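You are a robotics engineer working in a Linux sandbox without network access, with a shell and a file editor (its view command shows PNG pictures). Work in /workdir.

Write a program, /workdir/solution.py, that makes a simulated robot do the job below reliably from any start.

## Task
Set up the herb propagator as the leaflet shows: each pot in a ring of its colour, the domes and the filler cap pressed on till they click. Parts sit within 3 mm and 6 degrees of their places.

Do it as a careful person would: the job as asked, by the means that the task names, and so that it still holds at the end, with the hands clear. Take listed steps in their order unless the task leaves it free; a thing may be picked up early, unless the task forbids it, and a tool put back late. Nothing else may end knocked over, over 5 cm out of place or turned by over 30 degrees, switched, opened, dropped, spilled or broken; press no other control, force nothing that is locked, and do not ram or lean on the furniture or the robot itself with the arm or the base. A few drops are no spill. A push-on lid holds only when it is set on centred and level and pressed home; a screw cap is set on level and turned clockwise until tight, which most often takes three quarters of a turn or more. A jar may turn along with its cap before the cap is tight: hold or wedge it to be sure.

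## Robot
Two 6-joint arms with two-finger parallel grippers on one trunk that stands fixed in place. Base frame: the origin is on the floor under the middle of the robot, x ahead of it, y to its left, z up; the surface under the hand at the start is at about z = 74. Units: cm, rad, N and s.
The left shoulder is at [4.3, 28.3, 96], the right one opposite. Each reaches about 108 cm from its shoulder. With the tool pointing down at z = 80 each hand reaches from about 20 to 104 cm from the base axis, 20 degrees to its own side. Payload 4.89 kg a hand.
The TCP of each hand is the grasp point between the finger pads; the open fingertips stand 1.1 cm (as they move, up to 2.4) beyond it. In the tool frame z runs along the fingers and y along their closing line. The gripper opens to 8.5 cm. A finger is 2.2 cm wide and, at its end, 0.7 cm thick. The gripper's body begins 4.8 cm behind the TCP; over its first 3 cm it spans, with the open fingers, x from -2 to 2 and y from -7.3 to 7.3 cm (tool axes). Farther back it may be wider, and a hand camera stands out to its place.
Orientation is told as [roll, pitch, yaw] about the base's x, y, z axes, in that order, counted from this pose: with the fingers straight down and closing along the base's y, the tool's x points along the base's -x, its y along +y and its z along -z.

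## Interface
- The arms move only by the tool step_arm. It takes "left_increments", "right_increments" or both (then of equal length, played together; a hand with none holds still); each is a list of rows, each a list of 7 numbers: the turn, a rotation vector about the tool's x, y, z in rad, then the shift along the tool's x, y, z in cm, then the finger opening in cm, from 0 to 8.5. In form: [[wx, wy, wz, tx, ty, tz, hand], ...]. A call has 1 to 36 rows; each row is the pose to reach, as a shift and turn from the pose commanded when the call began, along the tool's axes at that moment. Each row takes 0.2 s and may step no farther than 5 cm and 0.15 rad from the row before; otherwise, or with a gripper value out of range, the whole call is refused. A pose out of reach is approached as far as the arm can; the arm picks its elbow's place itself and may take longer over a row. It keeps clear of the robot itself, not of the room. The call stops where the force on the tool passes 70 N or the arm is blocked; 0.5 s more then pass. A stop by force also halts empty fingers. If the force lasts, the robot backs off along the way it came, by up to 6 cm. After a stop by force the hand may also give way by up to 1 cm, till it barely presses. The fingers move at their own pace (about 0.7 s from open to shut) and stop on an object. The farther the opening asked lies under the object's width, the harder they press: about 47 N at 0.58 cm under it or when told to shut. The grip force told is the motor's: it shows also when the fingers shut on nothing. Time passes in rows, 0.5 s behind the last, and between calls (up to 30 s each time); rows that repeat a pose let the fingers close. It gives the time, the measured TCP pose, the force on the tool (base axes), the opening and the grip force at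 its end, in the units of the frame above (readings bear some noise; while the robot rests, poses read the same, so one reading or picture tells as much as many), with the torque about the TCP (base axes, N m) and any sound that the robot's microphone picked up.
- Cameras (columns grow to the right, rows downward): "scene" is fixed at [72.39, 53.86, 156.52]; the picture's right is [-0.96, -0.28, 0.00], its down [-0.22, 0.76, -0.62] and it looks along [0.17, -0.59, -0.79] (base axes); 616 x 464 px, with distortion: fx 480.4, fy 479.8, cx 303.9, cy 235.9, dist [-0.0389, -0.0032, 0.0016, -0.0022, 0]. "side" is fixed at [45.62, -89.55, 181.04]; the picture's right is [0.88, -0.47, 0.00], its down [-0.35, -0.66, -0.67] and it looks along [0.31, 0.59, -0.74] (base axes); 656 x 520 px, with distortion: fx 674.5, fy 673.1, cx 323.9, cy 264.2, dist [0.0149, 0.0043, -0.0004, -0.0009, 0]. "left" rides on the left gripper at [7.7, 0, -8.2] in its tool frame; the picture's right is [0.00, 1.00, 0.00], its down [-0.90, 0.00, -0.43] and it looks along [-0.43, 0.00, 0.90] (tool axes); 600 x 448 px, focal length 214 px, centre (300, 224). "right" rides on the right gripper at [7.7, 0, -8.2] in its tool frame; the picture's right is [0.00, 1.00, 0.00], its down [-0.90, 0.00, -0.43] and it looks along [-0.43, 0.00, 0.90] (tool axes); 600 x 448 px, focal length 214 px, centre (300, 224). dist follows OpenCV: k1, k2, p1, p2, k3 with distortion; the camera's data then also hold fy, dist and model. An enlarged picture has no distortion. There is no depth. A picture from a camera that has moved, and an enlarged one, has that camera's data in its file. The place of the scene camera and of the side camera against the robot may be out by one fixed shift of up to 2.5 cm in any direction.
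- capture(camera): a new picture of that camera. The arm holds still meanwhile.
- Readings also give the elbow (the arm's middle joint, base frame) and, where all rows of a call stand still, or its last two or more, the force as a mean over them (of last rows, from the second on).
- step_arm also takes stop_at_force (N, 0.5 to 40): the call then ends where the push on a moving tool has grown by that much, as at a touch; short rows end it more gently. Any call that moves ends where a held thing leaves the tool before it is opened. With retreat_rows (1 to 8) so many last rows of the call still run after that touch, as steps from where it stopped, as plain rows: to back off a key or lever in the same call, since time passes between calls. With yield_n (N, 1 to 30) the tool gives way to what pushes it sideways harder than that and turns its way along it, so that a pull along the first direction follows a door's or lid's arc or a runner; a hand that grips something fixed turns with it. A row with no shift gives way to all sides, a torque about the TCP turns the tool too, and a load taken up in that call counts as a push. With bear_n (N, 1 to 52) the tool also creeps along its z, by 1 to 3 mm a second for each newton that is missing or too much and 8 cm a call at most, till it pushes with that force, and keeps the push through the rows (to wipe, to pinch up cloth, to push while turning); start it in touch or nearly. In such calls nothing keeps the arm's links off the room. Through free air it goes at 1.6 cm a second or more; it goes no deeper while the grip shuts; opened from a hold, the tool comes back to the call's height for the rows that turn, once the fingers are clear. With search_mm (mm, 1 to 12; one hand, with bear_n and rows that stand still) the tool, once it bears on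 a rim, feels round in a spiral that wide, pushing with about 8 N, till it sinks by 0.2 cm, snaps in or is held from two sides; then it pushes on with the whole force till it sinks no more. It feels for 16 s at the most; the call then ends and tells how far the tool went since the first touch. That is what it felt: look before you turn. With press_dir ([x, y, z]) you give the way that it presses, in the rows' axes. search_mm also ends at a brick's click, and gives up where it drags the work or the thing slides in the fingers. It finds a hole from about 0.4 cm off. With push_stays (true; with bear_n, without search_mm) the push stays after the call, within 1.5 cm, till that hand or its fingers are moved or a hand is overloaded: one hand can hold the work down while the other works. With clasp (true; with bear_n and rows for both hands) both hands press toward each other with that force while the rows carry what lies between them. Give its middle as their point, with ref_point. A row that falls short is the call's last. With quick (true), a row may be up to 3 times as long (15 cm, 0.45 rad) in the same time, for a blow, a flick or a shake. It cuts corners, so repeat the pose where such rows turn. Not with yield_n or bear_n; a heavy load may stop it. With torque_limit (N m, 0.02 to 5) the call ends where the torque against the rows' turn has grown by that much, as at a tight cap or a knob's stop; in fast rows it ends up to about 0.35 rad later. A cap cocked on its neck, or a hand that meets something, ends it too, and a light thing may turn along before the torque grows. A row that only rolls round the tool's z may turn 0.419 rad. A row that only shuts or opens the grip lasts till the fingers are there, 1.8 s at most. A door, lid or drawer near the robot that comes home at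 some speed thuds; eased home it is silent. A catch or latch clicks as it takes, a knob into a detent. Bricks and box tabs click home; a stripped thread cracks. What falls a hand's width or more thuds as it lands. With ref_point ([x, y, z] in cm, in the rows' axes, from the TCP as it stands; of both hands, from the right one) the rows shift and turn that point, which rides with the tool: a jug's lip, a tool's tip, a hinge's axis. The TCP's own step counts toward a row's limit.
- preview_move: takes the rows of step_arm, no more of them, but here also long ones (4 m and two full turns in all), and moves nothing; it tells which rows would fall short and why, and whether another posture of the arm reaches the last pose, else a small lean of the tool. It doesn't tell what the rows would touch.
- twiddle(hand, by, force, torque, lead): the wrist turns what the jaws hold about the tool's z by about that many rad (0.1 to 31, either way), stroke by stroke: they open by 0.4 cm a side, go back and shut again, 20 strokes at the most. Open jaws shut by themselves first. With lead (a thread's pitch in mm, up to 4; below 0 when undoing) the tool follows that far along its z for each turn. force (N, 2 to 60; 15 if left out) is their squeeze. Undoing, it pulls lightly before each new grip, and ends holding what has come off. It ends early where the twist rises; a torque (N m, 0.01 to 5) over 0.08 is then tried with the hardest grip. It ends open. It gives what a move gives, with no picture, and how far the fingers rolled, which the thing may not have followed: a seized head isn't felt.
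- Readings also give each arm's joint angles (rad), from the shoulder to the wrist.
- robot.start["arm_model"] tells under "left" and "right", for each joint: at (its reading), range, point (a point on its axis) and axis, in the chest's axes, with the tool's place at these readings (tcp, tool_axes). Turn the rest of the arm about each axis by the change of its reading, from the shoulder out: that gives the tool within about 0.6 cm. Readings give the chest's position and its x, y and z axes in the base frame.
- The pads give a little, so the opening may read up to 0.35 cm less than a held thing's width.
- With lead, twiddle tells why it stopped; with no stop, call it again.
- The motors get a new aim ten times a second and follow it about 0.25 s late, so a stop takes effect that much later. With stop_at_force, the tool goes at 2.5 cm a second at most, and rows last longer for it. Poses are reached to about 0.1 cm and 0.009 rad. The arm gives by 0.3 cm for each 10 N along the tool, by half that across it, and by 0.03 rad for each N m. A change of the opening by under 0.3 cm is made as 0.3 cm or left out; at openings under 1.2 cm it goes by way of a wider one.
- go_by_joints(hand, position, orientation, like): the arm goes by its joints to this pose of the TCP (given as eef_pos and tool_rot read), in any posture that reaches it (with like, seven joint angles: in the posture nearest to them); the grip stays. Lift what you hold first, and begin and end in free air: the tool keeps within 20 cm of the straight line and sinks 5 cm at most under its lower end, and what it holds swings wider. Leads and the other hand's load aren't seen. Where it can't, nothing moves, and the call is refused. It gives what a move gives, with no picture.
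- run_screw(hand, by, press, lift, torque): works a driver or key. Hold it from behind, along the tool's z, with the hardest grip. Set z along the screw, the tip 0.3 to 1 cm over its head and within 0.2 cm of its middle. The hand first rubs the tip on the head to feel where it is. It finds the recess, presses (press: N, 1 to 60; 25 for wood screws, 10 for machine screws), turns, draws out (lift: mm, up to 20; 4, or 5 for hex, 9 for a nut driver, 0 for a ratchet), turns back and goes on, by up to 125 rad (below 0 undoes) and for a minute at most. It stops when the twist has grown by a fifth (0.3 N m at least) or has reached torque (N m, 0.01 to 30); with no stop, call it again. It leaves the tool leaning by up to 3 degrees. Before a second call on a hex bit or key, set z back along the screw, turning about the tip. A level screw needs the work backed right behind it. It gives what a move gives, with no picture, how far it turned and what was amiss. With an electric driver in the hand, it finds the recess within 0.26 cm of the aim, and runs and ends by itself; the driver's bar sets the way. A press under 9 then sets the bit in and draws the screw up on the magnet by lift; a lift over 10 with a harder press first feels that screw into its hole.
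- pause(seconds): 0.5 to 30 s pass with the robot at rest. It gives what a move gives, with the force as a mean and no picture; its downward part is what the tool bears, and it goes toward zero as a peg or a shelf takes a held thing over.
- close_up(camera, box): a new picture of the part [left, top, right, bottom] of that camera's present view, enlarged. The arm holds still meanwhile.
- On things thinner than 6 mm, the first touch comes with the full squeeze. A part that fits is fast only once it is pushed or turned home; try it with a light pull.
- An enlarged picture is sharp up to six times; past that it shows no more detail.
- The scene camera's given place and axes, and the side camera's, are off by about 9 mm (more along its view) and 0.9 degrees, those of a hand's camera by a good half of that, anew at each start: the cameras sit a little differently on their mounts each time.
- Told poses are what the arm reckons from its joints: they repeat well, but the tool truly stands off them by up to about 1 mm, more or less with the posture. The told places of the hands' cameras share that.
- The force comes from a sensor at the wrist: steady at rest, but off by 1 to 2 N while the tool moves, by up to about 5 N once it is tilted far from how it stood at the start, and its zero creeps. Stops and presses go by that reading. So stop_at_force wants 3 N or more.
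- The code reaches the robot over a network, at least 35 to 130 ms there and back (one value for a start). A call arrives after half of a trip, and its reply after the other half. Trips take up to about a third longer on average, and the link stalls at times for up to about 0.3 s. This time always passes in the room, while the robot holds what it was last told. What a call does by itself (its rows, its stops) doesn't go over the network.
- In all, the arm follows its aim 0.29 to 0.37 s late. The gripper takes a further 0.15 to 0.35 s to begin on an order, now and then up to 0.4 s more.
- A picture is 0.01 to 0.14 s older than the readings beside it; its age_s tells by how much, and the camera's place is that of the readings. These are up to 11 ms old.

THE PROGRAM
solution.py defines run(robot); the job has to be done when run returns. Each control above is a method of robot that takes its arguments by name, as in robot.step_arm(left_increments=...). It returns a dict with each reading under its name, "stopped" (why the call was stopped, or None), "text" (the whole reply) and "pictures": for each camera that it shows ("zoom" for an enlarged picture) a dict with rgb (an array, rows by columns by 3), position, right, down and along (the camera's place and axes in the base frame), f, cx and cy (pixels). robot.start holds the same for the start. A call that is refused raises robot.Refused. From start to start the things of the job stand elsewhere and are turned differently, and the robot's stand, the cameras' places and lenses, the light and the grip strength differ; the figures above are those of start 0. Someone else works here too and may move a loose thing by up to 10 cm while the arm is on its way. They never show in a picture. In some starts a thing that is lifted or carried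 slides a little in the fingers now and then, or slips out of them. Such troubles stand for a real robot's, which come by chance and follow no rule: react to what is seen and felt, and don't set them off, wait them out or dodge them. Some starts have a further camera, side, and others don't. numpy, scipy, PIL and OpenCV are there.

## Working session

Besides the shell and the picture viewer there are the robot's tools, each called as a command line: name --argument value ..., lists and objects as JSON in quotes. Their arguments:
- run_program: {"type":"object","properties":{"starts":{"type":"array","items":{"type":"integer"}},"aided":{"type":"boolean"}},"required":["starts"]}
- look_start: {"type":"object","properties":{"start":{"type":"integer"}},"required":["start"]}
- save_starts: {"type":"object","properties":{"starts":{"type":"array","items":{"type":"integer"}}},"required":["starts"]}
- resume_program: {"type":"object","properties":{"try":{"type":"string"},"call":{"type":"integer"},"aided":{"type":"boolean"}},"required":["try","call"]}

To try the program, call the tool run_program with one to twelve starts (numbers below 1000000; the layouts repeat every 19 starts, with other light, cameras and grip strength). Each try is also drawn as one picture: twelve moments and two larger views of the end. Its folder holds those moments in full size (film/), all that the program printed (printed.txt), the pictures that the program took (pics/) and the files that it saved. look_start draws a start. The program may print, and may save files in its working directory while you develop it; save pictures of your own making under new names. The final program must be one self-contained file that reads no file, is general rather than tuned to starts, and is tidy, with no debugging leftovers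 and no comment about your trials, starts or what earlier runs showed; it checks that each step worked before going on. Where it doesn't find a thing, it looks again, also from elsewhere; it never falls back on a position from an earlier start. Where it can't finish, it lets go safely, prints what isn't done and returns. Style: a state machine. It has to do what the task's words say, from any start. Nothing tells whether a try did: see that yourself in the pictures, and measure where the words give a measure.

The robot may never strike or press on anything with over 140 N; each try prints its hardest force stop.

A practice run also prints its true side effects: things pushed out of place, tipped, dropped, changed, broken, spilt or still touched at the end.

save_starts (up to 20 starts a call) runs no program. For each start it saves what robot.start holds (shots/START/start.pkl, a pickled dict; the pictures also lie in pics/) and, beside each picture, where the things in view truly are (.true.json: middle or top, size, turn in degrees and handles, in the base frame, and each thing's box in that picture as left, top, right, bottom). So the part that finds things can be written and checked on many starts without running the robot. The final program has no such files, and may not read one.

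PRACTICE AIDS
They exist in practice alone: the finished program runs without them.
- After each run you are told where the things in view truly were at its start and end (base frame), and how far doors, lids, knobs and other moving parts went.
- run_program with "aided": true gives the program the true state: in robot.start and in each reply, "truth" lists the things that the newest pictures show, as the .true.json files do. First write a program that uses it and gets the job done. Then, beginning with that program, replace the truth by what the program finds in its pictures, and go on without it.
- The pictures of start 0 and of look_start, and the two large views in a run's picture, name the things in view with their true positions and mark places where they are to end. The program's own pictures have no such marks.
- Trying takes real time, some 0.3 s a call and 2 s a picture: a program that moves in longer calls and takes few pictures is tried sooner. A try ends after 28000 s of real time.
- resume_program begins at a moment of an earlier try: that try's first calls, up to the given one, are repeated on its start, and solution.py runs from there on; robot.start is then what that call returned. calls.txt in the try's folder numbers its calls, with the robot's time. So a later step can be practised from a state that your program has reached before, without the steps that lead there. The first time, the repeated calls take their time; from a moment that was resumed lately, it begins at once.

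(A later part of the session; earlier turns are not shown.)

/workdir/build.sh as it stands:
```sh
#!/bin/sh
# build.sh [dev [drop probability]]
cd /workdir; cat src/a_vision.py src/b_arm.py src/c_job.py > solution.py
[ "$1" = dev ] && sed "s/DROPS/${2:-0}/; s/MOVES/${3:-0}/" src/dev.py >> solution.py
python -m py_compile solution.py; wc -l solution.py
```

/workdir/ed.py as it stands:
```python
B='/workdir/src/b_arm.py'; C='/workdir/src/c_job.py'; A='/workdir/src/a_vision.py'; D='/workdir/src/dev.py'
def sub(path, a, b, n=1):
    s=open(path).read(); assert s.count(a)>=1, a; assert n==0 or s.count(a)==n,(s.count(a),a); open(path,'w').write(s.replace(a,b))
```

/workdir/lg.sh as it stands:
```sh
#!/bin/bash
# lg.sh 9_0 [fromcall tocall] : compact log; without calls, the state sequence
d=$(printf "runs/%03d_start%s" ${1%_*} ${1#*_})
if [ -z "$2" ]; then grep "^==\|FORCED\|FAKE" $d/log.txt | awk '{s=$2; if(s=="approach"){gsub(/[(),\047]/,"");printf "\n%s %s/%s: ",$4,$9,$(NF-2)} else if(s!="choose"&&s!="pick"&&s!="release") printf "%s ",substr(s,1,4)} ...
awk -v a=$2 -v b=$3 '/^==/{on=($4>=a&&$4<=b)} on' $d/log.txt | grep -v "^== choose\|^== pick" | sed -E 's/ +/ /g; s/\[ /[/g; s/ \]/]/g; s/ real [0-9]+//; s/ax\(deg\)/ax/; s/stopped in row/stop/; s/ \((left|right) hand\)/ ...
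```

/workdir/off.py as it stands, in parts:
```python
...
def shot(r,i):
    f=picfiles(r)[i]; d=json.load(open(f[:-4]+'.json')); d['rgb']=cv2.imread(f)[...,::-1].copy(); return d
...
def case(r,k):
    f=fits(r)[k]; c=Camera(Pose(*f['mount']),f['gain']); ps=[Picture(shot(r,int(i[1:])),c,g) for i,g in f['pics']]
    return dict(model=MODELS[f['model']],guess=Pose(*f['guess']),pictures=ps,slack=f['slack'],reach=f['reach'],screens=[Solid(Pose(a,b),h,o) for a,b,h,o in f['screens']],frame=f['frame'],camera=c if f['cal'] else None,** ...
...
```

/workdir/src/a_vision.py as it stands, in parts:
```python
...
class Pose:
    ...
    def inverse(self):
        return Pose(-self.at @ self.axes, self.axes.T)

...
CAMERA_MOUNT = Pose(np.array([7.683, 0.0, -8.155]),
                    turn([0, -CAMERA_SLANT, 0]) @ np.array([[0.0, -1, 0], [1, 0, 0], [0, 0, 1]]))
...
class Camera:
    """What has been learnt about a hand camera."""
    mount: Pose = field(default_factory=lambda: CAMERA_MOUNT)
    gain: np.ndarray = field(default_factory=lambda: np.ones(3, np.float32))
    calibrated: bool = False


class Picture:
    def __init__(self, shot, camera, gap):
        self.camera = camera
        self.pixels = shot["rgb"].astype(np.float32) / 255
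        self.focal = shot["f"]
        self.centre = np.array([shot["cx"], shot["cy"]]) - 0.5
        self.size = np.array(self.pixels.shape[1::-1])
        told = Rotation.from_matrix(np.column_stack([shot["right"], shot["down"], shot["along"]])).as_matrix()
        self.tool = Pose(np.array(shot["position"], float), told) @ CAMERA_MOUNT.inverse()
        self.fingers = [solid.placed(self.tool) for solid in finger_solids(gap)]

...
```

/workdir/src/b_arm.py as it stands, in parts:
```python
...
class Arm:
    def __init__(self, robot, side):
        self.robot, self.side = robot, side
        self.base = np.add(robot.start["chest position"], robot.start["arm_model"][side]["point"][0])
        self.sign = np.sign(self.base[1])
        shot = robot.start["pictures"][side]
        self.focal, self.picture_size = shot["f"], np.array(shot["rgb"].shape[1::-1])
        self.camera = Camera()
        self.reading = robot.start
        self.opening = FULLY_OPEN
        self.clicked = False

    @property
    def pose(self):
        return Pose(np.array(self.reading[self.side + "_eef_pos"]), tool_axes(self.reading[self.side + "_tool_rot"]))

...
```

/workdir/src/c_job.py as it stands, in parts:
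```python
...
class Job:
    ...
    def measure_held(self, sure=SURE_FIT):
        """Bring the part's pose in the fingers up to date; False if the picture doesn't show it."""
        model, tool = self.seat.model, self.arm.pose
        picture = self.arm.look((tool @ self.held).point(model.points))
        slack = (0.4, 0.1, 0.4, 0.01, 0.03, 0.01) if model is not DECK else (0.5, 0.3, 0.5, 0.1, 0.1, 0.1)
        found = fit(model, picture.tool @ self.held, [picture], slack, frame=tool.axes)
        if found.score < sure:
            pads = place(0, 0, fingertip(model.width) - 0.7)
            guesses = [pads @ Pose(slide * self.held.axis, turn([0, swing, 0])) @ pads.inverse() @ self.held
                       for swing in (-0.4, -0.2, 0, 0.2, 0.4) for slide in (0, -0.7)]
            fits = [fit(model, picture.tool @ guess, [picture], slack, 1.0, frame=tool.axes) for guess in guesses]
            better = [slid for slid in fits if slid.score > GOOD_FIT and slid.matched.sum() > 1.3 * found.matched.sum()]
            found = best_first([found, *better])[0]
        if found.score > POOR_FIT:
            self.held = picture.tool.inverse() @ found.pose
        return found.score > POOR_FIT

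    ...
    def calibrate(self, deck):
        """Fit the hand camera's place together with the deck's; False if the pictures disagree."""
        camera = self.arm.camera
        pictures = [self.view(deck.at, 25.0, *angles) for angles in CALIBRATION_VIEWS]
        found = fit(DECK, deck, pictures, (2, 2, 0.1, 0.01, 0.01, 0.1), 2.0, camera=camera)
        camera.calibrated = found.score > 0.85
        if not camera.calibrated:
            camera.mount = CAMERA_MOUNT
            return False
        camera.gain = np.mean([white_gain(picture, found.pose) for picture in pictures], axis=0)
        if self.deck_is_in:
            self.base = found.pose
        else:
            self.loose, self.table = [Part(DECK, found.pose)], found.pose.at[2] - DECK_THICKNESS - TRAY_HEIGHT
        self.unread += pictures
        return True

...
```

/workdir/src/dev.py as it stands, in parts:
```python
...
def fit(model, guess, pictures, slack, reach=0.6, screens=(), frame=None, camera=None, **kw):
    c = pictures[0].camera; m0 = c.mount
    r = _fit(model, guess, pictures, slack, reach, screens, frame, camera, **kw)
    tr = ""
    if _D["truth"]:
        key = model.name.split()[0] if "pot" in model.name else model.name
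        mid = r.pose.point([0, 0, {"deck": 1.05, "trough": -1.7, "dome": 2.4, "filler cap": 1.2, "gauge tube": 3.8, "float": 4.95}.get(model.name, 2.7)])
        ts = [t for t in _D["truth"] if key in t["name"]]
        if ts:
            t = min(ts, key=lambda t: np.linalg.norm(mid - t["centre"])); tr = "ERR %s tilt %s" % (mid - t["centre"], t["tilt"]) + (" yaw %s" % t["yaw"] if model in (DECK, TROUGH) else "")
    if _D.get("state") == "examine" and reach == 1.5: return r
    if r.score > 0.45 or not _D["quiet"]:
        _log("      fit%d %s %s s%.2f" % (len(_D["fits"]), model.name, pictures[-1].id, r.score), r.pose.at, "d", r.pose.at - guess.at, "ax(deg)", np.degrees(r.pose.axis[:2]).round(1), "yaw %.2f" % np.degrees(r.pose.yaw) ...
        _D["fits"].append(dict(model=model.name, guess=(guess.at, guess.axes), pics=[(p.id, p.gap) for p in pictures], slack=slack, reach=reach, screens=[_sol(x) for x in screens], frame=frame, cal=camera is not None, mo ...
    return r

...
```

```bash
cd /workdir && cat > /tmp/p.py <<'E'
from ed import *
sub(A,'''    """What has been learnt about a hand camera."""
    mount: Pose = field(default_factory=lambda: CAMERA_MOUNT)
    gain: np.ndarray = field(default_factory=lambda: np.ones(3, np.float32))
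    calibrated: bool = False

''','''    """A hand camera: the place on the hand that is told for it, and what has been learnt about it."""
    told: Pose
    mount: Pose
    gain: np.ndarray = field(default_factory=lambda: np.ones(3, np.float32))
    calibrated: bool = False


def told_pose(shot):
    axes = Rotation.from_matrix(np.column_stack([shot["right"], shot["down"], shot["along"]])).as_matrix()
    return Pose(np.array(shot["position"], float), axes)

''')
sub(A,'''        told = Rotation.from_matrix(np.column_stack([shot["right"], shot["down"], shot["along"]])).as_matrix()
        self.tool = Pose(np.array(shot["position"], float), told) @ CAMERA_MOUNT.inverse()
''','''        self.tool = told_pose(shot) @ camera.told.inverse()
''')
sub(B,'''        self.camera = Camera()
        self.reading = robot.start
''','''        self.reading = robot.start
        mount = self.pose.inverse() @ told_pose(shot)
        self.camera = Camera(mount, mount)
''')
sub(C,'''        found = fit(model, picture.tool @ self.held, [picture], slack, frame=tool.axes)''','''        found = fit(model, tool @ self.held, [picture], slack, frame=tool.axes)''')
sub(C,'''fit(model, picture.tool @ guess, [picture]''','''fit(model, tool @ guess, [picture]''')
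sub(C,'''self.held = picture.tool.inverse() @ found.pose''','''self.held = tool.inverse() @ found.pose''')
sub(C,'''camera.mount = CAMERA_MOUNT''','''camera.mount = camera.told''')
sub(D,'''mount=(m0.at, m0.axes), gain''','''mount=(m0.at, m0.axes), told=(c.told.at, c.told.axes), gain''')
E
PYTHONPATH=. python /tmp/p.py && sed -i "s/c=Camera(Pose(\*f\['mount'\]),f\['gain'\])/c=Camera(Pose(*f['told']) if 'told' in f else CAMERA_MOUNT,Pose(*f['mount']),f['gain'])/" off.py && grep -n "Camera(" *.py src/*.py | cut -c1-160; ./build.sh dev 0 0
```

```text
fd.py:5:        c=Camera(Pose(np.array(d['cal'][0]),np.array(d['cal'][1])),np.array(d['cal'][2],np.float32)); d['pic']=Picture(d['shot'],c,d['gap']); out.append
g4.py:3:L,R=Camera(),Camera()
g5.py:7:    T=list(T.values()); L=Camera(); p=Picture(st['pictures']['left'],L,8.5); L.gain=white_gain(p); out=[]
g6.py:3:L,R=Camera(),Camera()
g9.py:5:    f=[f for f in fits(r) if f['model']=='trough'][-1]; c=Camera(Pose(*f['mount']),f['gain']); ps=[Picture(shot(r,i),c,8.5) for i in (5,6,7)]
g9.py:13:  for h,c,n in (('left',Camera(Pose(m[0],m[1])),'c4'),('left',Camera(Pose(m[0],m[1])),'c4z0'),('right',Camera(Pose(m[2],m[3])),'r4'),('right',Camera(Po
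off.py:17:    f=fits(r)[k]; c=Camera(Pose(*f['told']) if 'told' in f else CAMERA_MOUNT,Pose(*f['mount']),f['gain']); ps=[Picture(shot(r,int(i[1:])),c,g) for i,g
solution.py:695:        self.camera = Camera()
src/b_arm.py:30:        self.camera = Camera(mount, mount)
src/exp_lib.py:5:    a.camera = Camera(); a.reading = robot.start; a.opening = a.gap; a.clicked = False; a.focal, a.picture_size = 214., np.array([600, 448])
2147 solution.py
```

run_program --starts '[14,3,8,16]' --aided true

```text
start 14: the program ran to its end; ended at 823 s after 487 calls; force stops 0; side effects: none; picture: runs/042_start14/film.png
truly, at the start (base frame, cm): propagator trough middle [85.0, 2.0, 76.1], turned -90.0 degrees; gauge tube middle [82.5, 25.4, 78.2], turned -90.0 degrees; red-tipped float middle [75.5, 25.4, 79.3], turned -90.0 degrees; pot deck middle [87.9, 38.6, 75.8], turned 0.0 degrees; orange basil pot middle [99.3, -24.9, 77.1], turned -79.0 degrees; orange basil pot middle [91.0, -28.4, 77.1], turned -90.0 degrees; yellow parsley pot middle [91.9, -44.6, 76.7], turned -120.0 degrees; yellow parsley pot middle [107.7, -21.0, 76.7], turned -40.0 degrees; purple chive pot middle [107.6, -41.8, 76.7], turned 126.0 degrees; purple chive pot middle [91.0, -19.8, 77.1], turned -90.0 degrees; clear dome middle [83.4, -19.9, 76.8], turned -90.0 degrees; clear dome middle [83.5, -28.5, 76.8], turned -90.0 degrees; blue filler cap middle [89.5, 25.5, 75.6], turned -90.0 degrees; clear dome middle [83.5, -37.1, 76.8], turned -90.0 degrees; clear dome middle [75.8, -19.9, 76.8], turned -90.0 degrees; clear dome middle [75.9, -28.5, 76.8], turned -90.0 degrees
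truly, at the end (base frame, cm): propagator trough middle [86.8, 0.2, 76.1], turned -89.0 degrees; gauge tube middle [90.6, -11.5, 78.4], turned -114.0 degrees; red-tipped float middle [90.6, -11.5, 79.3], turned -115.0 degrees; pot deck middle [86.9, 0.3, 78.8], turned -90.0 degrees; orange basil pot middle [83.2, 10.6, 77.5], turned -66.0 degrees; orange basil pot middle [90.5, 10.8, 77.5], turned -57.0 degrees; yellow parsley pot middle [90.4, 3.1, 77.5], turned -104.0 degrees; yellow parsley pot middle [83.3, 3.0, 77.5], turned 47.0 degrees; purple chive pot middle [83.3, -4.6, 77.5], turned 23.0 degrees; purple chive pot middle [90.5, -4.5, 77.5], turned -35.0 degrees; clear dome middle [83.3, -4.6, 82.0], turned -175.0 degrees; clear dome middle [83.3, 3.0, 82.0], turned -107.0 degrees; blue filler cap middle [83.4, -11.5, 78.2], turned 136.0 degrees; clear dome middle [90.5, -4.5, 82.0], turned -107.0 degrees; clear dome middle [83.2, 10.6, 82.0], turned -81.0 degrees; clear dome middle [90.4, 3.1, 82.0], turned -38.0 degrees
The propagator is set up.
approach:17 grasp:17 carry:20 align:20 insert:20 check:14 press:7 check_others:7 search:2 lost:1 hunt:2 examine:4 put_down:1 inspect:2 drops 0 moves 0 sim 823 real 1092 calls 487

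start 3: the program ran to its end; ended at 636 s after 384 calls; force stops 0; side effects: none; picture: runs/042_start3/film.png
truly, at the start (base frame, cm): propagator trough middle [82.7, -3.4, 76.1], turned -87.0 degrees; gauge tube middle [82.7, 19.5, 78.2], turned -88.0 degrees; red-tipped float middle [75.7, 19.3, 79.3], turned -88.0 degrees; pot deck middle [87.8, 32.9, 75.8], turned 2.0 degrees; orange basil pot middle [90.3, -44.8, 77.1], turned -6.0 degrees; orange basil pot middle [91.3, -33.5, 77.1], turned -90.0 degrees; yellow parsley pot middle [111.1, -29.8, 76.7], turned -138.0 degrees; yellow parsley pot middle [108.2, -42.7, 76.7], turned -145.0 degrees; purple chive pot middle [108.2, -50.6, 76.7], turned -10.0 degrees; purple chive pot middle [91.3, -24.9, 77.1], turned -90.0 degrees; clear dome middle [83.7, -24.9, 76.8], turned -90.0 degrees; clear dome middle [83.7, -33.5, 76.8], turned -90.0 degrees; blue filler cap middle [89.7, 19.7, 75.6], turned -88.0 degrees; clear dome middle [83.7, -42.1, 76.8], turned -90.0 degrees; clear dome middle [76.1, -24.9, 76.8], turned -90.0 degrees; clear dome middle [76.1, -33.5, 76.8], turned -90.0 degrees
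truly, at the end (base frame, cm): propagator trough middle [82.8, -3.4, 76.1], turned -87.0 degrees; gauge tube middle [87.2, -14.9, 78.4], turned -110.0 degrees; red-tipped float middle [87.1, -15.0, 79.3], turned -131.0 degrees; pot deck middle [82.8, -3.4, 78.8], turned -86.0 degrees; orange basil pot middle [85.8, 7.3, 77.5], turned 27.0 degrees; orange basil pot middle [78.5, 6.8, 77.5], turned -66.0 degrees; yellow parsley pot middle [79.1, -0.8, 77.5], turned -149.0 degrees; yellow parsley pot middle [86.3, -0.3, 77.5], turned -91.0 degrees; purple chive pot middle [79.6, -8.3, 77.5], turned 14.0 degrees; purple chive pot middle [86.7, -7.9, 77.5], turned -60.0 degrees; clear dome middle [79.6, -8.3, 82.0], turned -135.0 degrees; clear dome middle [79.1, -0.8, 82.0], turned -25.0 degrees; blue filler cap middle [79.9, -15.4, 78.2], turned 169.0 degrees; clear dome middle [78.5, 6.8, 82.0], turned -58.0 degrees; clear dome middle [86.7, -7.9, 82.0], turned -59.0 degrees; clear dome middle [86.3, -0.3, 82.0], turned -71.0 degrees
The propagator is set up.
approach:17 grasp:17 carry:16 align:16 insert:16 give_up_grip:1 examine:1 search:2 check:15 press:7 check_others:7 inspect:1 drops 0 moves 0 sim 636 real 828 calls 384

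start 8: the program ran to its end; ended at 581 s after 365 calls; force stops 0; side effects: none; picture: runs/042_start8/film.png
truly, at the start (base frame, cm): propagator trough middle [85.0, -3.0, 76.1], turned -90.0 degrees; gauge tube middle [83.0, 19.3, 78.2], turned -90.0 degrees; red-tipped float middle [76.0, 19.3, 79.3], turned -90.0 degrees; pot deck middle [88.5, 32.5, 75.8], turned 0.0 degrees; orange basil pot middle [97.5, -29.3, 77.1], turned 133.0 degrees; orange basil pot middle [90.2, -35.5, 77.1], turned -91.0 degrees; yellow parsley pot middle [91.8, -42.2, 77.1], turned -99.0 degrees; yellow parsley pot middle [110.2, -30.8, 76.7], turned -82.0 degrees; purple chive pot middle [100.9, -46.9, 77.1], turned 89.0 degrees; purple chive pot middle [90.4, -26.9, 77.1], turned -91.0 degrees; clear dome middle [82.8, -26.7, 76.8], turned -91.0 degrees; clear dome middle [82.6, -35.3, 76.8], turned -91.0 degrees; blue filler cap middle [90.0, 19.3, 75.6], turned -90.0 degrees; clear dome middle [82.4, -43.9, 76.8], turned -91.0 degrees; clear dome middle [75.2, -26.5, 76.8], turned -91.0 degrees; clear dome middle [75.0, -35.1, 76.8], turned -91.0 degrees
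truly, at the end (base frame, cm): propagator trough middle [85.0, -3.0, 76.1], turned -90.0 degrees; gauge tube middle [88.7, -14.8, 78.4], turned -110.0 degrees; red-tipped float middle [88.7, -14.7, 79.3], turned -115.0 degrees; pot deck middle [85.1, -3.0, 78.8], turned -90.0 degrees; orange basil pot middle [81.5, 7.4, 77.5], turned 158.0 degrees; orange basil pot middle [88.7, 7.4, 77.5], turned -122.0 degrees; yellow parsley pot middle [88.7, -0.2, 77.5], turned -69.0 degrees; yellow parsley pot middle [81.5, -0.2, 77.5], turned -61.0 degrees; purple chive pot middle [81.5, -7.8, 77.5], turned 113.0 degrees; purple chive pot middle [88.7, -7.8, 77.5], turned -37.0 degrees; clear dome middle [81.5, -7.8, 82.0], turned -82.0 degrees; clear dome middle [81.5, -0.2, 82.0], turned -105.0 degrees; blue filler cap middle [81.5, -14.8, 78.2], turned -76.0 degrees; clear dome middle [88.7, -7.8, 82.0], turned -71.0 degrees; clear dome middle [81.5, 7.4, 82.0], turned -66.0 degrees; clear dome middle [88.7, -0.2, 82.0], turned -48.0 degrees
The propagator is set up.
approach:16 grasp:16 carry:16 align:16 insert:16 check:15 press:7 check_others:7 search:1 inspect:1 drops 0 moves 0 sim 581 real 776 calls 365

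start 16: the program ran to its end; ended at 627 s after 373 calls; force stops 0; side effects: none; picture: runs/042_start16/film.png
truly, at the start (base frame, cm): propagator trough middle [85.0, -3.0, 76.1], turned -90.0 degrees; gauge tube middle [83.0, 19.3, 78.2], turned -90.0 degrees; red-tipped float middle [76.0, 19.3, 79.3], turned -90.0 degrees; pot deck middle [88.5, 32.5, 75.8], turned 0.0 degrees; orange basil pot middle [85.5, -48.9, 76.7], turned -96.0 degrees; orange basil pot middle [91.3, -33.5, 77.1], turned -90.0 degrees; yellow parsley pot middle [91.3, -42.1, 77.1], turned -90.0 degrees; yellow parsley pot middle [109.2, -32.5, 76.7], turned -135.0 degrees; purple chive pot middle [101.3, -44.9, 77.1], turned -162.0 degrees; purple chive pot middle [91.3, -24.9, 77.1], turned -90.0 degrees; clear dome middle [83.7, -24.9, 76.8], turned -90.0 degrees; clear dome middle [83.7, -33.5, 76.8], turned -90.0 degrees; blue filler cap middle [90.0, 19.3, 75.6], turned -90.0 degrees; clear dome middle [83.7, -42.1, 76.8], turned -90.0 degrees; clear dome middle [76.1, -24.9, 76.8], turned -90.0 degrees; clear dome middle [76.1, -33.5, 76.8], turned -90.0 degrees
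truly, at the end (base frame, cm): propagator trough middle [85.0, -3.0, 76.1], turned -90.0 degrees; gauge tube middle [88.8, -14.8, 78.4], turned -110.0 degrees; red-tipped float middle [88.7, -14.7, 79.3], turned -116.0 degrees; pot deck middle [85.1, -3.0, 78.8], turned -90.0 degrees; orange basil pot middle [88.7, 7.4, 77.5], turned -91.0 degrees; orange basil pot middle [81.5, 7.5, 77.5], turned -60.0 degrees; yellow parsley pot middle [88.8, -0.2, 77.5], turned -66.0 degrees; yellow parsley pot middle [81.5, -0.2, 77.5], turned -116.0 degrees; purple chive pot middle [81.6, -7.8, 77.5], turned -131.0 degrees; purple chive pot middle [88.7, -7.8, 77.5], turned -64.0 degrees; clear dome middle [81.6, -7.8, 82.0], turned -79.0 degrees; clear dome middle [81.5, -0.2, 82.0], turned -69.0 degrees; blue filler cap middle [81.5, -14.8, 78.2], turned 140.0 degrees; clear dome middle [88.7, -7.8, 82.0], turned -101.0 degrees; clear dome middle [81.5, 7.5, 82.0], turned -69.0 degrees; clear dome middle [88.8, -0.2, 82.0], turned -45.0 degrees
The propagator is set up.
approach:18 grasp:16 carry:16 align:16 insert:16 give_up_grip:1 check:15 press:7 check_others:7 search:1 inspect:1 drops 0 moves 0 sim 627 real 839 calls 373
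```

```bash
cd /workdir && ./lg.sh 42_14 | cut -c1-1500; grep -n "fit[0-9]* \(trough\|deck\)" runs/042_start14/log.txt | awk '{print $1,$2,$3,$4,$5,$6,$7,$8,$9}' | head -80
```

```text
find find 
19 deck/the: gras carr alig inse chec cali 
50 filler/in: gras carr alig inse chec pres chec sear 
96 orange/orange: gras carr alig inse lost hunt exam 
122 purple/purple: gras carr alig inse chec sear hunt exam 
194 orange/orange: gras carr alig inse carr alig inse carr alig inse carr alig inse put_ insp exam exam 
464 float/gauge: gras carr alig inse chec insp fini 

4: fit0 deck p0 s0.98 [88.55 39.82 74.29] d
10: fit1 deck p5 s1.00 [87.89 38.67 74.88] d
13: fit2 trough p6 s0.93 [85.08 2.03 77.65] d
14: fit3 trough p6 s0.33 [77.73 -4.85 78.15] d
15: fit4 trough p6 s0.39 [92.12 -4.94 77.81] d
16: fit5 trough p6 s0.41 [85.17 11.69 77.35] d
17: fit6 trough p6 s0.33 [ 85.06 -11.36 77.56]
18: fit7 trough p6 s0.40 [85.08 -7.9 77.51] d
19: fit8 trough p6 s0.39 [85.08 -8.27 77.53] d
20: fit9 trough p6 s0.26 [ 85.05 -15.48 77.63]
23: fit10 trough p8 s0.73 [85.02 2.04 77.85] d
36: fit14 deck p10 s0.98 [87.89 38.69 74.87] d
39: fit15 deck p11 s0.98 [87.89 38.66 74.87] d
45: fit16 trough p12 s0.89 [85.05 1.84 77.65] d
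46: fit17 deck p13 s0.92 [72.09 2.08 94.53] d
54: fit18 deck p14 s0.98 [85.01 2.06 77.88] d
60: fit19 deck p15 s0.99 [84.35 2.13 78.66] d
66: fit20 deck p20 s1.00 [85.11 2.02 77.82] d
99: fit35 deck p24 s0.87 [85.08 2.03 77.9 ]
106: fit37 deck p26 s0.91 [85.11 2.03 77.91] d
115: fit39 deck p28 s0.96 [85.08 2.05 77.88] d
151: fit54 deck p34 s0.97 [85.08 2.06 77.8 ]
158: fit56 deck p36 s0.98 [85.08 2.02 77.8 ]
180: fit65 deck p41 s0.95 [85.07 2.03 77.81] d
189: fit67 deck p43 s0.98 [85. 2.01 77.87] d
224: fit81 deck p54 s0.87 [85.09 2.03 77.8 ]
231: fit83 deck p56 s0.89 [85.09 2.04 77.81] d
300: fit98 deck p83 s0.96 [85.06 2.03 77.79] d
310: fit100 deck p85 s0.96 [85.04 2.05 77.79] d
320: fit102 deck p87 s0.96 [85.05 2.03 77.8 ]
330: fit104 deck p89 s0.95 [85.04 2.04 77.82] d
346: fit107 deck p92 s0.95 [85.02 2.06 77.82] d
372: fit120 deck p100 s0.94 [84.94 2.06 77.83] d
399: fit133 deck p104 s0.97 [85.05 2.03 77.79] d
406: fit135 deck p106 s0.98 [85.04 2.02 77.76] d
424: fit139 deck p111 s0.98 [85.11 2.04 77.84] d
431: fit141 deck p113 s0.98 [85.08 2.02 77.8 ]
450: fit145 deck p118 s0.97 [85.06 2.05 77.8 ]
457: fit147 deck p120 s0.98 [85.06 2.06 77.8 ]
478: fit154 deck p125 s0.96 [85.07 2.01 77.8 ]
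485: fit156 deck p127 s0.97 [85.05 2.06 77.79] d
494: fit158 deck p129 s0.96 [85.05 2.07 77.77] d
518: fit168 deck p133 s0.96 [85.07 2.05 77.77] d
525: fit170 deck p135 s0.97 [85.07 2.05 77.78] d
535: fit172 deck p137 s0.95 [85.05 2.07 77.79] d
560: fit183 deck p141 s0.96 [85.03 2.03 77.77] d
567: fit185 deck p143 s0.97 [85.06 2.04 77.77] d
577: fit187 deck p145 s0.97 [85.08 2.06 77.75] d
601: fit197 deck p149 s0.96 [85.1 2.06 77.81] d
608: fit199 deck p151 s0.97 [85.12 2.07 77.8 ]
618: fit201 deck p153 s0.93 [85.04 1.79 77.85] d
642: fit211 deck p157 s0.03 [85.42 1.63 77.88] d
643: fit212 deck p157 s0.68 [86.92 0.29 77.82] d
648: fit214 deck p159 s0.97 [86.91 0.29 77.81] d
655: fit216 deck p161 s0.96 [86.95 0.3 77.8 ]
664: fit218 deck p163 s0.97 [86.92 0.3 77.79] d
688: fit228 deck p167 s0.97 [86.92 0.28 77.81] d
695: fit230 deck p169 s0.96 [86.94 0.3 77.81] d
705: fit232 deck p171 s0.97 [86.95 0.32 77.78] d
729: fit242 deck p175 s0.95 [86.94 0.3 77.81] d
736: fit244 deck p177 s0.95 [86.96 0.32 77.83] d
755: fit249 deck p182 s0.92 [86.98 0.33 77.82] d
762: fit251 deck p184 s0.94 [86.96 0.34 77.82] d
768: fit253 deck p186 s0.90 [86.96 0.3 77.81] d
```

```bash
cd /workdir && ./build.sh && awk 'length>120' solution.py | wc -l && mkdir -p bak/v42 && cp src/*.py bak/v42/ && cp solution.py bak/v42/solution_clean.py; sed -n 604,650p runs/042_start14/log.txt | cut -c1-210
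```

```text
1982 solution.py
0
   #387 670s r 7rows [88.39 -2.53 83.35] [0.   0.22 2.35] F [-0.9, -0.6, 0.8] gap 4.84 20.8 
   #388 671s r 1rows [88.39 -2.53 83.36] [0.   0.22 2.35] F [-1.0, -0.2, 0.9] gap 6.16 0.0 
   #389 672s r 4rows [88.38 -2.52 89.46] [-0.    0.22  2.35] F [-0.7, -0.1, -0.1] gap 6.16 0.1 
== check call 389 t 672 real 851 ('dome', 'on the pot in the back purple ring', 1)
      fit199 deck p151 s0.97 [85.12  2.07 77.8 ] d [ 0.02  0.01 -0.08] ax(deg) [-0. -0.] yaw -89.99 ERR [0.12 0.07 0.05] tilt 0 yaw -90.0 
      fit200 dome p152 s0.89 [88.66 -2.81 79.71] d [ 0.03 -0.04  0.11] ax(deg) [ 0.  -0.2] [48  9  0]/[48  9  0] ERR [ 0.06 -0.02  0.01] tilt 0 
== choose call 391 t 672 real 853 ('dome', 'on the pot in the back purple ring', 1)
== press call 391 t 672 real 853 ('dome', 'on the pot in the back purple ring', 1)
   #392 675s r 8rows [88.72 -2.85 88.98] [0.01 0.3  3.06] F [-1.1, -0.4, 1.1] gap 0.0 37.6 
   #393 676s r 1rows [88.72 -2.85 88.97] [0.01 0.3  3.06] F [-1.0, -0.6, 1.0] gap 0.0 37.6 
   #394 679s r 10rows [88.8  -2.79 87.07] [-0.    0.3   3.06] F [-1.2, -0.8, 19.6] gap 0.0 38.5 
   #395 680s r 3rows [88.78 -2.8  87.  ] [-0.    0.3   3.05] F [-3.1, -0.9, 30.8] gap 0.0 39.1 ['heard: snap']
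   #396 682s r 7rows [88.77 -2.81 89.06] [0.   0.29 3.06] F [-0.7, -0.5, 0.5] gap 0.0 37.8 
== check_others call 396 t 682 real 873 ('dome', 'on the pot in the back purple ring', 2)
      fit201 deck p153 s0.93 [85.04  1.79 77.85] d [-0.08 -0.28 -0.03] ax(deg) [ 0.  -0.1] yaw -89.53 ERR [0.04 0.18 0.  ] tilt 0 yaw -90.0 
      fit202 filler cap p153 s0.73 [ 81.52 -10.06  77.03] d [ 0.01 -0.03 -0.02] ax(deg) [ 0.  -0.1] [22  0  0  0]/[24  0  0  0] ERR [0.02 0.14 0.03] tilt 0 
      fit203 yellow pot p153 s0.09 [81.79  4.83 74.97] d [ 0.44  0.25 -0.01] ax(deg) [ 0.3 -0.2] [0 3 0 0 0]/[0 6 0 7 0] ERR [0.4  0.52 0.17] tilt 1 
      fit204 purple pot p153 s0.00 [81.52 -3.06 74.96] d [0. 0. 0.] ax(deg) [ 0.2 -0. ] [0 0 0 0 0]/[0 0 0 0 0] ERR [0.13 0.04 0.05] tilt 2 
      fit205 dome p153 s0.70 [88.64 12.07 79.8 ] d [ 0.04 -0.07 -0.01] ax(deg) [-0.  -0.2] [39 13  0]/[48 29  0] ERR [7.43 0.07 0.2 ] tilt 0 
      fit206 dome p153 s0.83 [81.47 12.13 79.78] d [ 0.07 -0.03 -0.05] ax(deg) [ 0.  -0.2] [36 15  0]/[36 27  0] ERR [0.27 0.12 0.18] tilt 0 
      fit207 dome p153 s0.89 [88.69  4.56 79.79] d [ 0.06 -0.06  0.02] ax(deg) [-0.  -0.1] [48 20  0]/[48 23  0] ERR [0.19 0.05 0.19] tilt 1 
      fit208 dome p153 s0.09 [88.67 -3.01 79.75] d [ 0.05  0.06 -0.  ] ax(deg) [ 0.1 -0.2] [0 4 0]/[0 4 0] ERR [ 0.08 -0.02  0.05] tilt 1 
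== choose call 397 t 682 real 874 ('dome', 'on the pot in the back purple ring', 2)
== pick call 397 t 682 real 874 None
== approach call 397 t 682 real 876 ('dome', 'on the pot in the front yellow ring', 0)
      grip right cost 1.35 pick [-0.    0.2   2.53] put [-0.    0.2   2.28] [ 83.51 -28.47  74.38] lean 0 
   #398 687s r 7rows [ 83.11 -28.19  89.15] [-0.    0.2   2.53] F [-0.3, -0.1, 0.7] gap 6.2 0.1 
   #399 690s r 6rows [ 83.17 -28.21  84.4 ] [0.   0.2  2.52] F [-0.9, -0.5, 1.1] gap 6.2 0.0 
      fit209 dome p155 s0.89 [ 83.56 -28.51  74.51] d [ 0.04 -0.04  0.13] ax(deg) [-0.  0.] [48  9  0]/[48  9  0] ERR [ 0.05 -0.01  0.11] tilt 0 
== grasp call 401 t 690 real 889 ('dome', 'on the pot in the front yellow ring', 0)
   #402 694s r 19rows [ 83.24 -28.31  77.52] [0.   0.2  2.53] F [-0.6, -0.3, 1.0] gap 6.2 0.1 
      fit210 dome p156 s0.89 [ 83.55 -28.53  74.46] d [-0.01 -0.03 -0.06] ax(deg) [-0.  0.] [48 18  0]/[48 18  0] ERR [ 0.05 -0.03  0.06] tilt 0 
   #404 696s r 1rows [ 83.23 -28.3   77.56] [0.   0.2  2.53] F [-0.6, -0.3, 1.6] gap 4.68 14.3 
== carry call 404 t 696 real 895 ('dome', 'on the pot in the front yellow ring', 1)
   #405 697s r 6rows [ 83.2  -28.3   89.68] [0.   0.2  2.54] F [-0.4, -0.2, -0.1] gap 4.68 13.5 
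   #406 700s r 9rows [81.2   4.9  89.78] [-0.    0.2   2.28] F [-0.8, -0.6, 0.5] gap 4.68 13.5 
   #407 702s r 6rows [81.13  4.79 85.35] [0.   0.2  2.28] F [-0.9, -0.4, 0.4] gap 4.68 13.5 
== align call 407 t 702 real 906 ('dome', 'on the pot in the front yellow ring', 1)
      fit211 deck p157 s0.03 [85.42  1.63 77.88] d [ 0.38 -0.16 -0.  ] ax(deg) [-0. -0.] yaw -87.90 ERR [-1.48  1.33  0.13] tilt 0 yaw -90.0 
      fit212 deck p157 s0.68 [86.92  0.29 77.82] d [ 0.67  0.54 -0.06] ax(deg) [ 0.  -0.1] yaw -89.69 ERR [ 0.02 -0.01  0.07] tilt 0 yaw -90.0 
      fit213 dome p158 s0.86 [81.38  4.56 82.2 ] d [-0.    0.07 -0.05] ax(deg) [-0.2  0. ] [46 18  0]/[48 19  0] ERR [ 0.07  0.06 -0.  ] tilt 0 
   #410 704s r 3rows [81.13  4.78 89.73] [0.   0.2  2.28] F [-0.8, -0.1, 0.0] gap 4.68 13.9 
   #411 706s r 2rows [82.96  3.33 89.75] [0.   0.2  2.28] F [-1.3, 0.0, 0.1] gap 4.68 14.1 
   #412 708s r 6rows [83.02  3.32 85.43] [0.   0.19 2.27] F [-0.5, -0.2, 0.6] gap 4.84 21.0 
      fit214 deck p159 s0.97 [86.91  0.29 77.81] d [-0.01 -0.   -0.07] ax(deg) [-0.  -0.1] yaw -89.72 ERR [ 0.01 -0.01  0.06] tilt 0 yaw -90.0 
      fit215 dome p160 s0.87 [83.24  3.11 82.32] d [-0.02  0.01  0.05] ax(deg) [ 0.4 -1. ] [47 17  0]/[48 18  0] ERR [ 0.06 -0.03  0.02] tilt 1 
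== insert call 414 t 708 real 919 ('dome', 'on the pot in the front yellow ring', 1)
```

```bash
cd /workdir && sed -n 284,345p runs/042_start14/log.txt | cut -c1-230
```

```text
== choose call 194 t 351 real 405 None
== pick call 194 t 351 real 405 None
== approach call 194 t 351 real 406 ('orange pot', 'in the back orange ring', 1)
      grip right cost 1.24 pick [-0.    0.4  -2.62] put [-0.    0.4  -2.27] [ 99.42 -24.87  74.39] lean 0 
   #195 363s l 13rows [ 53.92  47.99 105.  ] [ 0.01  0.   -2.2 ] F [0.0, -0.3, 0.4] gap 8.52 0.1 
   #196 366s r 13rows [ 98.71 -25.4   85.46] [-0.    0.4  -2.62] F [-0.3, -0.4, 1.4] gap 6.12 0.0 
      fit96 orange pot p81 s0.92 [ 99.4  -24.84  74.5 ] d [-0.02  0.03  0.12] ax(deg) [-0. -0.] [ 0 48  0 16 32]/[ 0 48  0 16 32] ERR [0.09 0.05 0.1 ] tilt 0 
== grasp call 198 t 366 real 419 ('orange pot', 'in the back orange ring', 1)
   #199 370s r 15rows [ 98.77 -25.32  80.16] [ 0.01  0.4  -2.62] F [-0.1, -0.7, 1.9] gap 6.12 0.1 
      fit97 orange pot p82 s0.91 [ 99.4  -24.86  74.52] d [ 0.   -0.02  0.01] ax(deg) [-0. -0.] [ 0 32  0 15 33]/[ 0 32  0 15 33] ERR [0.1  0.03 0.12] tilt 0 
   #201 372s r 1rows [ 98.77 -25.33  80.17] [ 0.01  0.4  -2.61] F [0.0, -0.7, 2.1] gap 4.8 17.0 
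== carry call 201 t 372 real 426 ('orange pot', 'in the back orange ring', 2)
   #202 373s r 5rows [ 98.74 -25.33  89.13] [ 0.01  0.4  -2.61] F [-0.1, -0.4, 0.7] gap 4.8 17.0 
   #203 376s r 10rows [88.26 11.88 89.28] [ 0.    0.41 -2.27] F [0.1, -0.5, 0.8] gap 4.8 16.9 
   #204 378s r 5rows [88.16 11.84 85.96] [ 0.01  0.41 -2.26] F [-1.6, -1.2, 7.9] gap 4.8 16.9 
== align call 204 t 378 real 435 ('orange pot', 'in the back orange ring', 2)
      fit98 deck p83 s0.96 [85.06  2.03 77.79] d [-0.03 -0.01 -0.09] ax(deg) [-0.  0.] yaw -89.80 ERR [0.06 0.03 0.04] tilt 0 yaw -90.0 
      fit99 orange pot p84 s0.79 [88.71 12.39 80.33] d [ 0.01 -0.04  0.02] ax(deg) [-0.2  0.1] [ 0 12  0 15 33]/[ 0 28  0 15 33] ERR [ 0.1  -0.01  0.13] tilt 0 
== insert call 206 t 378 real 436 ('orange pot', 'in the back orange ring', 2)
   #207 380s r 17rows [88.17 11.84 85.96] [ 0.01  0.41 -2.25] F [-0.1, -0.1, 2.3] gap 4.8 17.5 ['stopped in row 3 (right hand): touch; the commanded pose now lies on t']
   #208 381s r 2rows [88.2  11.85 85.96] [ 0.01  0.41 -2.25] F [-2.2, -1.2, 10.6] gap 4.8 17.1 
== carry call 208 t 381 real 441 ('orange pot', 'in the back orange ring', 2)
   #209 382s r 3rows [88.19 11.85 88.5 ] [ 0.01  0.4  -2.26] F [0.6, -0.2, 0.2] gap 4.8 16.6 
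   #210 383s r 2rows [88.09 11.87 89.12] [ 0.01  0.41 -2.26] F [-0.2, -0.6, 0.8] gap 4.8 16.2 
   #211 385s r 5rows [88.13 11.86 85.95] [ 0.01  0.41 -2.26] F [-1.9, -0.6, 9.0] gap 4.8 16.5 
== align call 211 t 385 real 447 ('orange pot', 'in the back orange ring', 2)
      fit100 deck p85 s0.96 [85.04  2.05 77.79] d [-0.02  0.02 -0.1 ] ax(deg) [-0.  0.] yaw -89.92 ERR [0.04 0.05 0.04] tilt 0 yaw -90.0 
      fit101 orange pot p86 s0.80 [88.65 12.45 80.32] d [-0.02  0.01 -0.  ] ax(deg) [ 0. -0.] [ 0 12  0 15 33]/[ 0 27  0 15 33] ERR [0.05 0.05 0.12] tilt 0 
== insert call 213 t 385 real 449 ('orange pot', 'in the back orange ring', 2)
   #214 387s r 17rows [88.14 11.91 85.87] [ 0.01  0.41 -2.25] F [-0.6, -0.6, 2.6] gap 4.8 16.6 ['stopped in row 3 (right hand): touch; the commanded pose now lies on t']
   #215 388s r 2rows [88.14 11.88 85.86] [ 0.01  0.41 -2.25] F [-0.8, -1.7, 7.9] gap 4.8 17.0 
== carry call 215 t 388 real 454 ('orange pot', 'in the back orange ring', 2)
   #216 389s r 3rows [88.11 11.85 88.71] [ 0.01  0.41 -2.25] F [0.3, -0.6, 0.4] gap 4.8 16.7 
   #217 390s r 2rows [88.15 11.98 89.06] [ 0.01  0.41 -2.25] F [0.2, -0.8, 0.6] gap 4.8 16.3 
   #218 392s r 5rows [88.11 11.82 85.87] [ 0.01  0.41 -2.26] F [-0.2, -0.9, 8.0] gap 4.8 17.1 
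== align call 218 t 392 real 461 ('orange pot', 'in the back orange ring', 2)
      fit102 deck p87 s0.96 [85.05  2.03 77.8 ] d [ 0.01 -0.02 -0.09] ax(deg) [-0.  0.] yaw -89.95 ERR [0.05 0.03 0.05] tilt 0 yaw -90.0 
      fit103 orange pot p88 s0.80 [88.63 12.38 80.32] d [-0.01 -0.04  0.08] ax(deg) [ 0. -0.] [ 0 12  0 14 34]/[ 0 27  0 14 34] ERR [ 0.03 -0.03  0.12] tilt 0 
== insert call 220 t 392 real 462 ('orange pot', 'in the back orange ring', 2)
   #221 394s r 17rows [88.13 11.82 85.83] [ 0.01  0.41 -2.26] F [-0.5, -0.6, 2.6] gap 4.8 17.5 ['stopped in row 3 (right hand): touch; the commanded pose now lies on t']
   #222 395s r 2rows [88.11 11.81 85.79] [ 0.01  0.41 -2.26] F [-0.9, -0.9, 9.3] gap 4.8 17.2 
== carry call 222 t 395 real 467 ('orange pot', 'in the back orange ring', 2)
   #223 396s r 3rows [88.12 11.82 88.58] [ 0.01  0.41 -2.26] F [0.3, -0.5, 0.1] gap 4.8 16.7 
   #224 398s r 2rows [88.   11.85 89.02] [ 0.01  0.41 -2.26] F [0.0, -0.8, 0.3] gap 4.8 16.5 
   #225 400s r 5rows [88.17 11.91 85.81] [ 0.01  0.41 -2.25] F [-0.5, -1.0, 8.0] gap 4.8 17.6 
== align call 225 t 400 real 473 ('orange pot', 'in the back orange ring', 2)
      fit104 deck p89 s0.95 [85.04  2.04 77.82] d [-0.01  0.01 -0.07] ax(deg) [-0.  0.] yaw -89.94 ERR [0.04 0.04 0.07] tilt 0 yaw -90.0 
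      fit105 orange pot p90 s0.80 [88.71 12.47 80.35] d [0.   0.   0.09] ax(deg) [-0.4 -0.2] [ 0 13  0 15 33]/[ 0 28  0 15 33] ERR [ 0.1  -0.04  0.15] tilt 0 
== insert call 227 t 400 real 474 ('orange pot', 'in the back orange ring', 2)
   #228 401s r 17rows [88.2  11.92 85.81] [ 0.01  0.41 -2.25] F [0.3, -0.2, 2.5] gap 4.8 16.9 ['stopped in row 3 (right hand): touch; the commanded pose now lies on t']
   #229 402s r 2rows [88.18 11.91 85.79] [ 0.01  0.42 -2.25] F [-1.6, -1.2, 9.1] gap 4.8 17.2 
== put_down call 229 t 402 real 479 ('orange pot', 'in the back orange ring', 2)
   #230 403s r 3rows [88.19 11.91 88.48] [ 0.01  0.41 -2.25] F [-0.1, -0.7, 0.4] gap 4.8 17.2 
   #231 406s r 10rows [ 98.7  -25.24  89.16] [ 0.01  0.4  -2.61] F [-0.1, -0.7, 0.7] gap 4.8 17.1 
   #232 409s r 7rows [ 98.74 -25.19  83.92] [ 0.    0.41 -2.62] F [-0.4, -0.7, 1.5] gap 4.8 16.4 
      fit106 orange pot p91 s0.87 [ 99.39 -24.85  78.39] d [-0.01 -0.   -0.07] ax(deg) [0.5 0.1] [ 0 22  0 14 34]/[ 0 28  0 14 34] ERR [ 0.11 -0.04  0.09] tilt 1 
   #234 412s r 13rows [ 98.68 -25.19  79.98] [ 0.01  0.42 -2.6 ] F [-0.4, -0.3, 4.9] gap 4.8 17.0 
   #235 414s r 1rows [ 98.71 -25.16  79.79] [ 0.01  0.42 -2.6 ] F [0.0, -0.6, 1.7] gap 6.08 0.1 
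   #236 415s r 4rows [ 98.68 -25.18  85.47] [ 0.01  0.42 -2.6 ] F [-0.6, -0.6, 1.0] gap 6.08 0.2 
== inspect call 236 t 415 real 496 ('orange pot', 'in the back orange ring', 2)
   #237 418s r 8rows [82.77  0.57 92.65] [ 0.    0.   -2.36] F [0.0, -0.3, -0.3] gap 8.48 0.1 
   #239 420s r 7rows [77.49 -5.43 91.09] [-0.    0.75 -2.37] F [0.3, -0.2, 2.6] gap 8.48 0.0 
```

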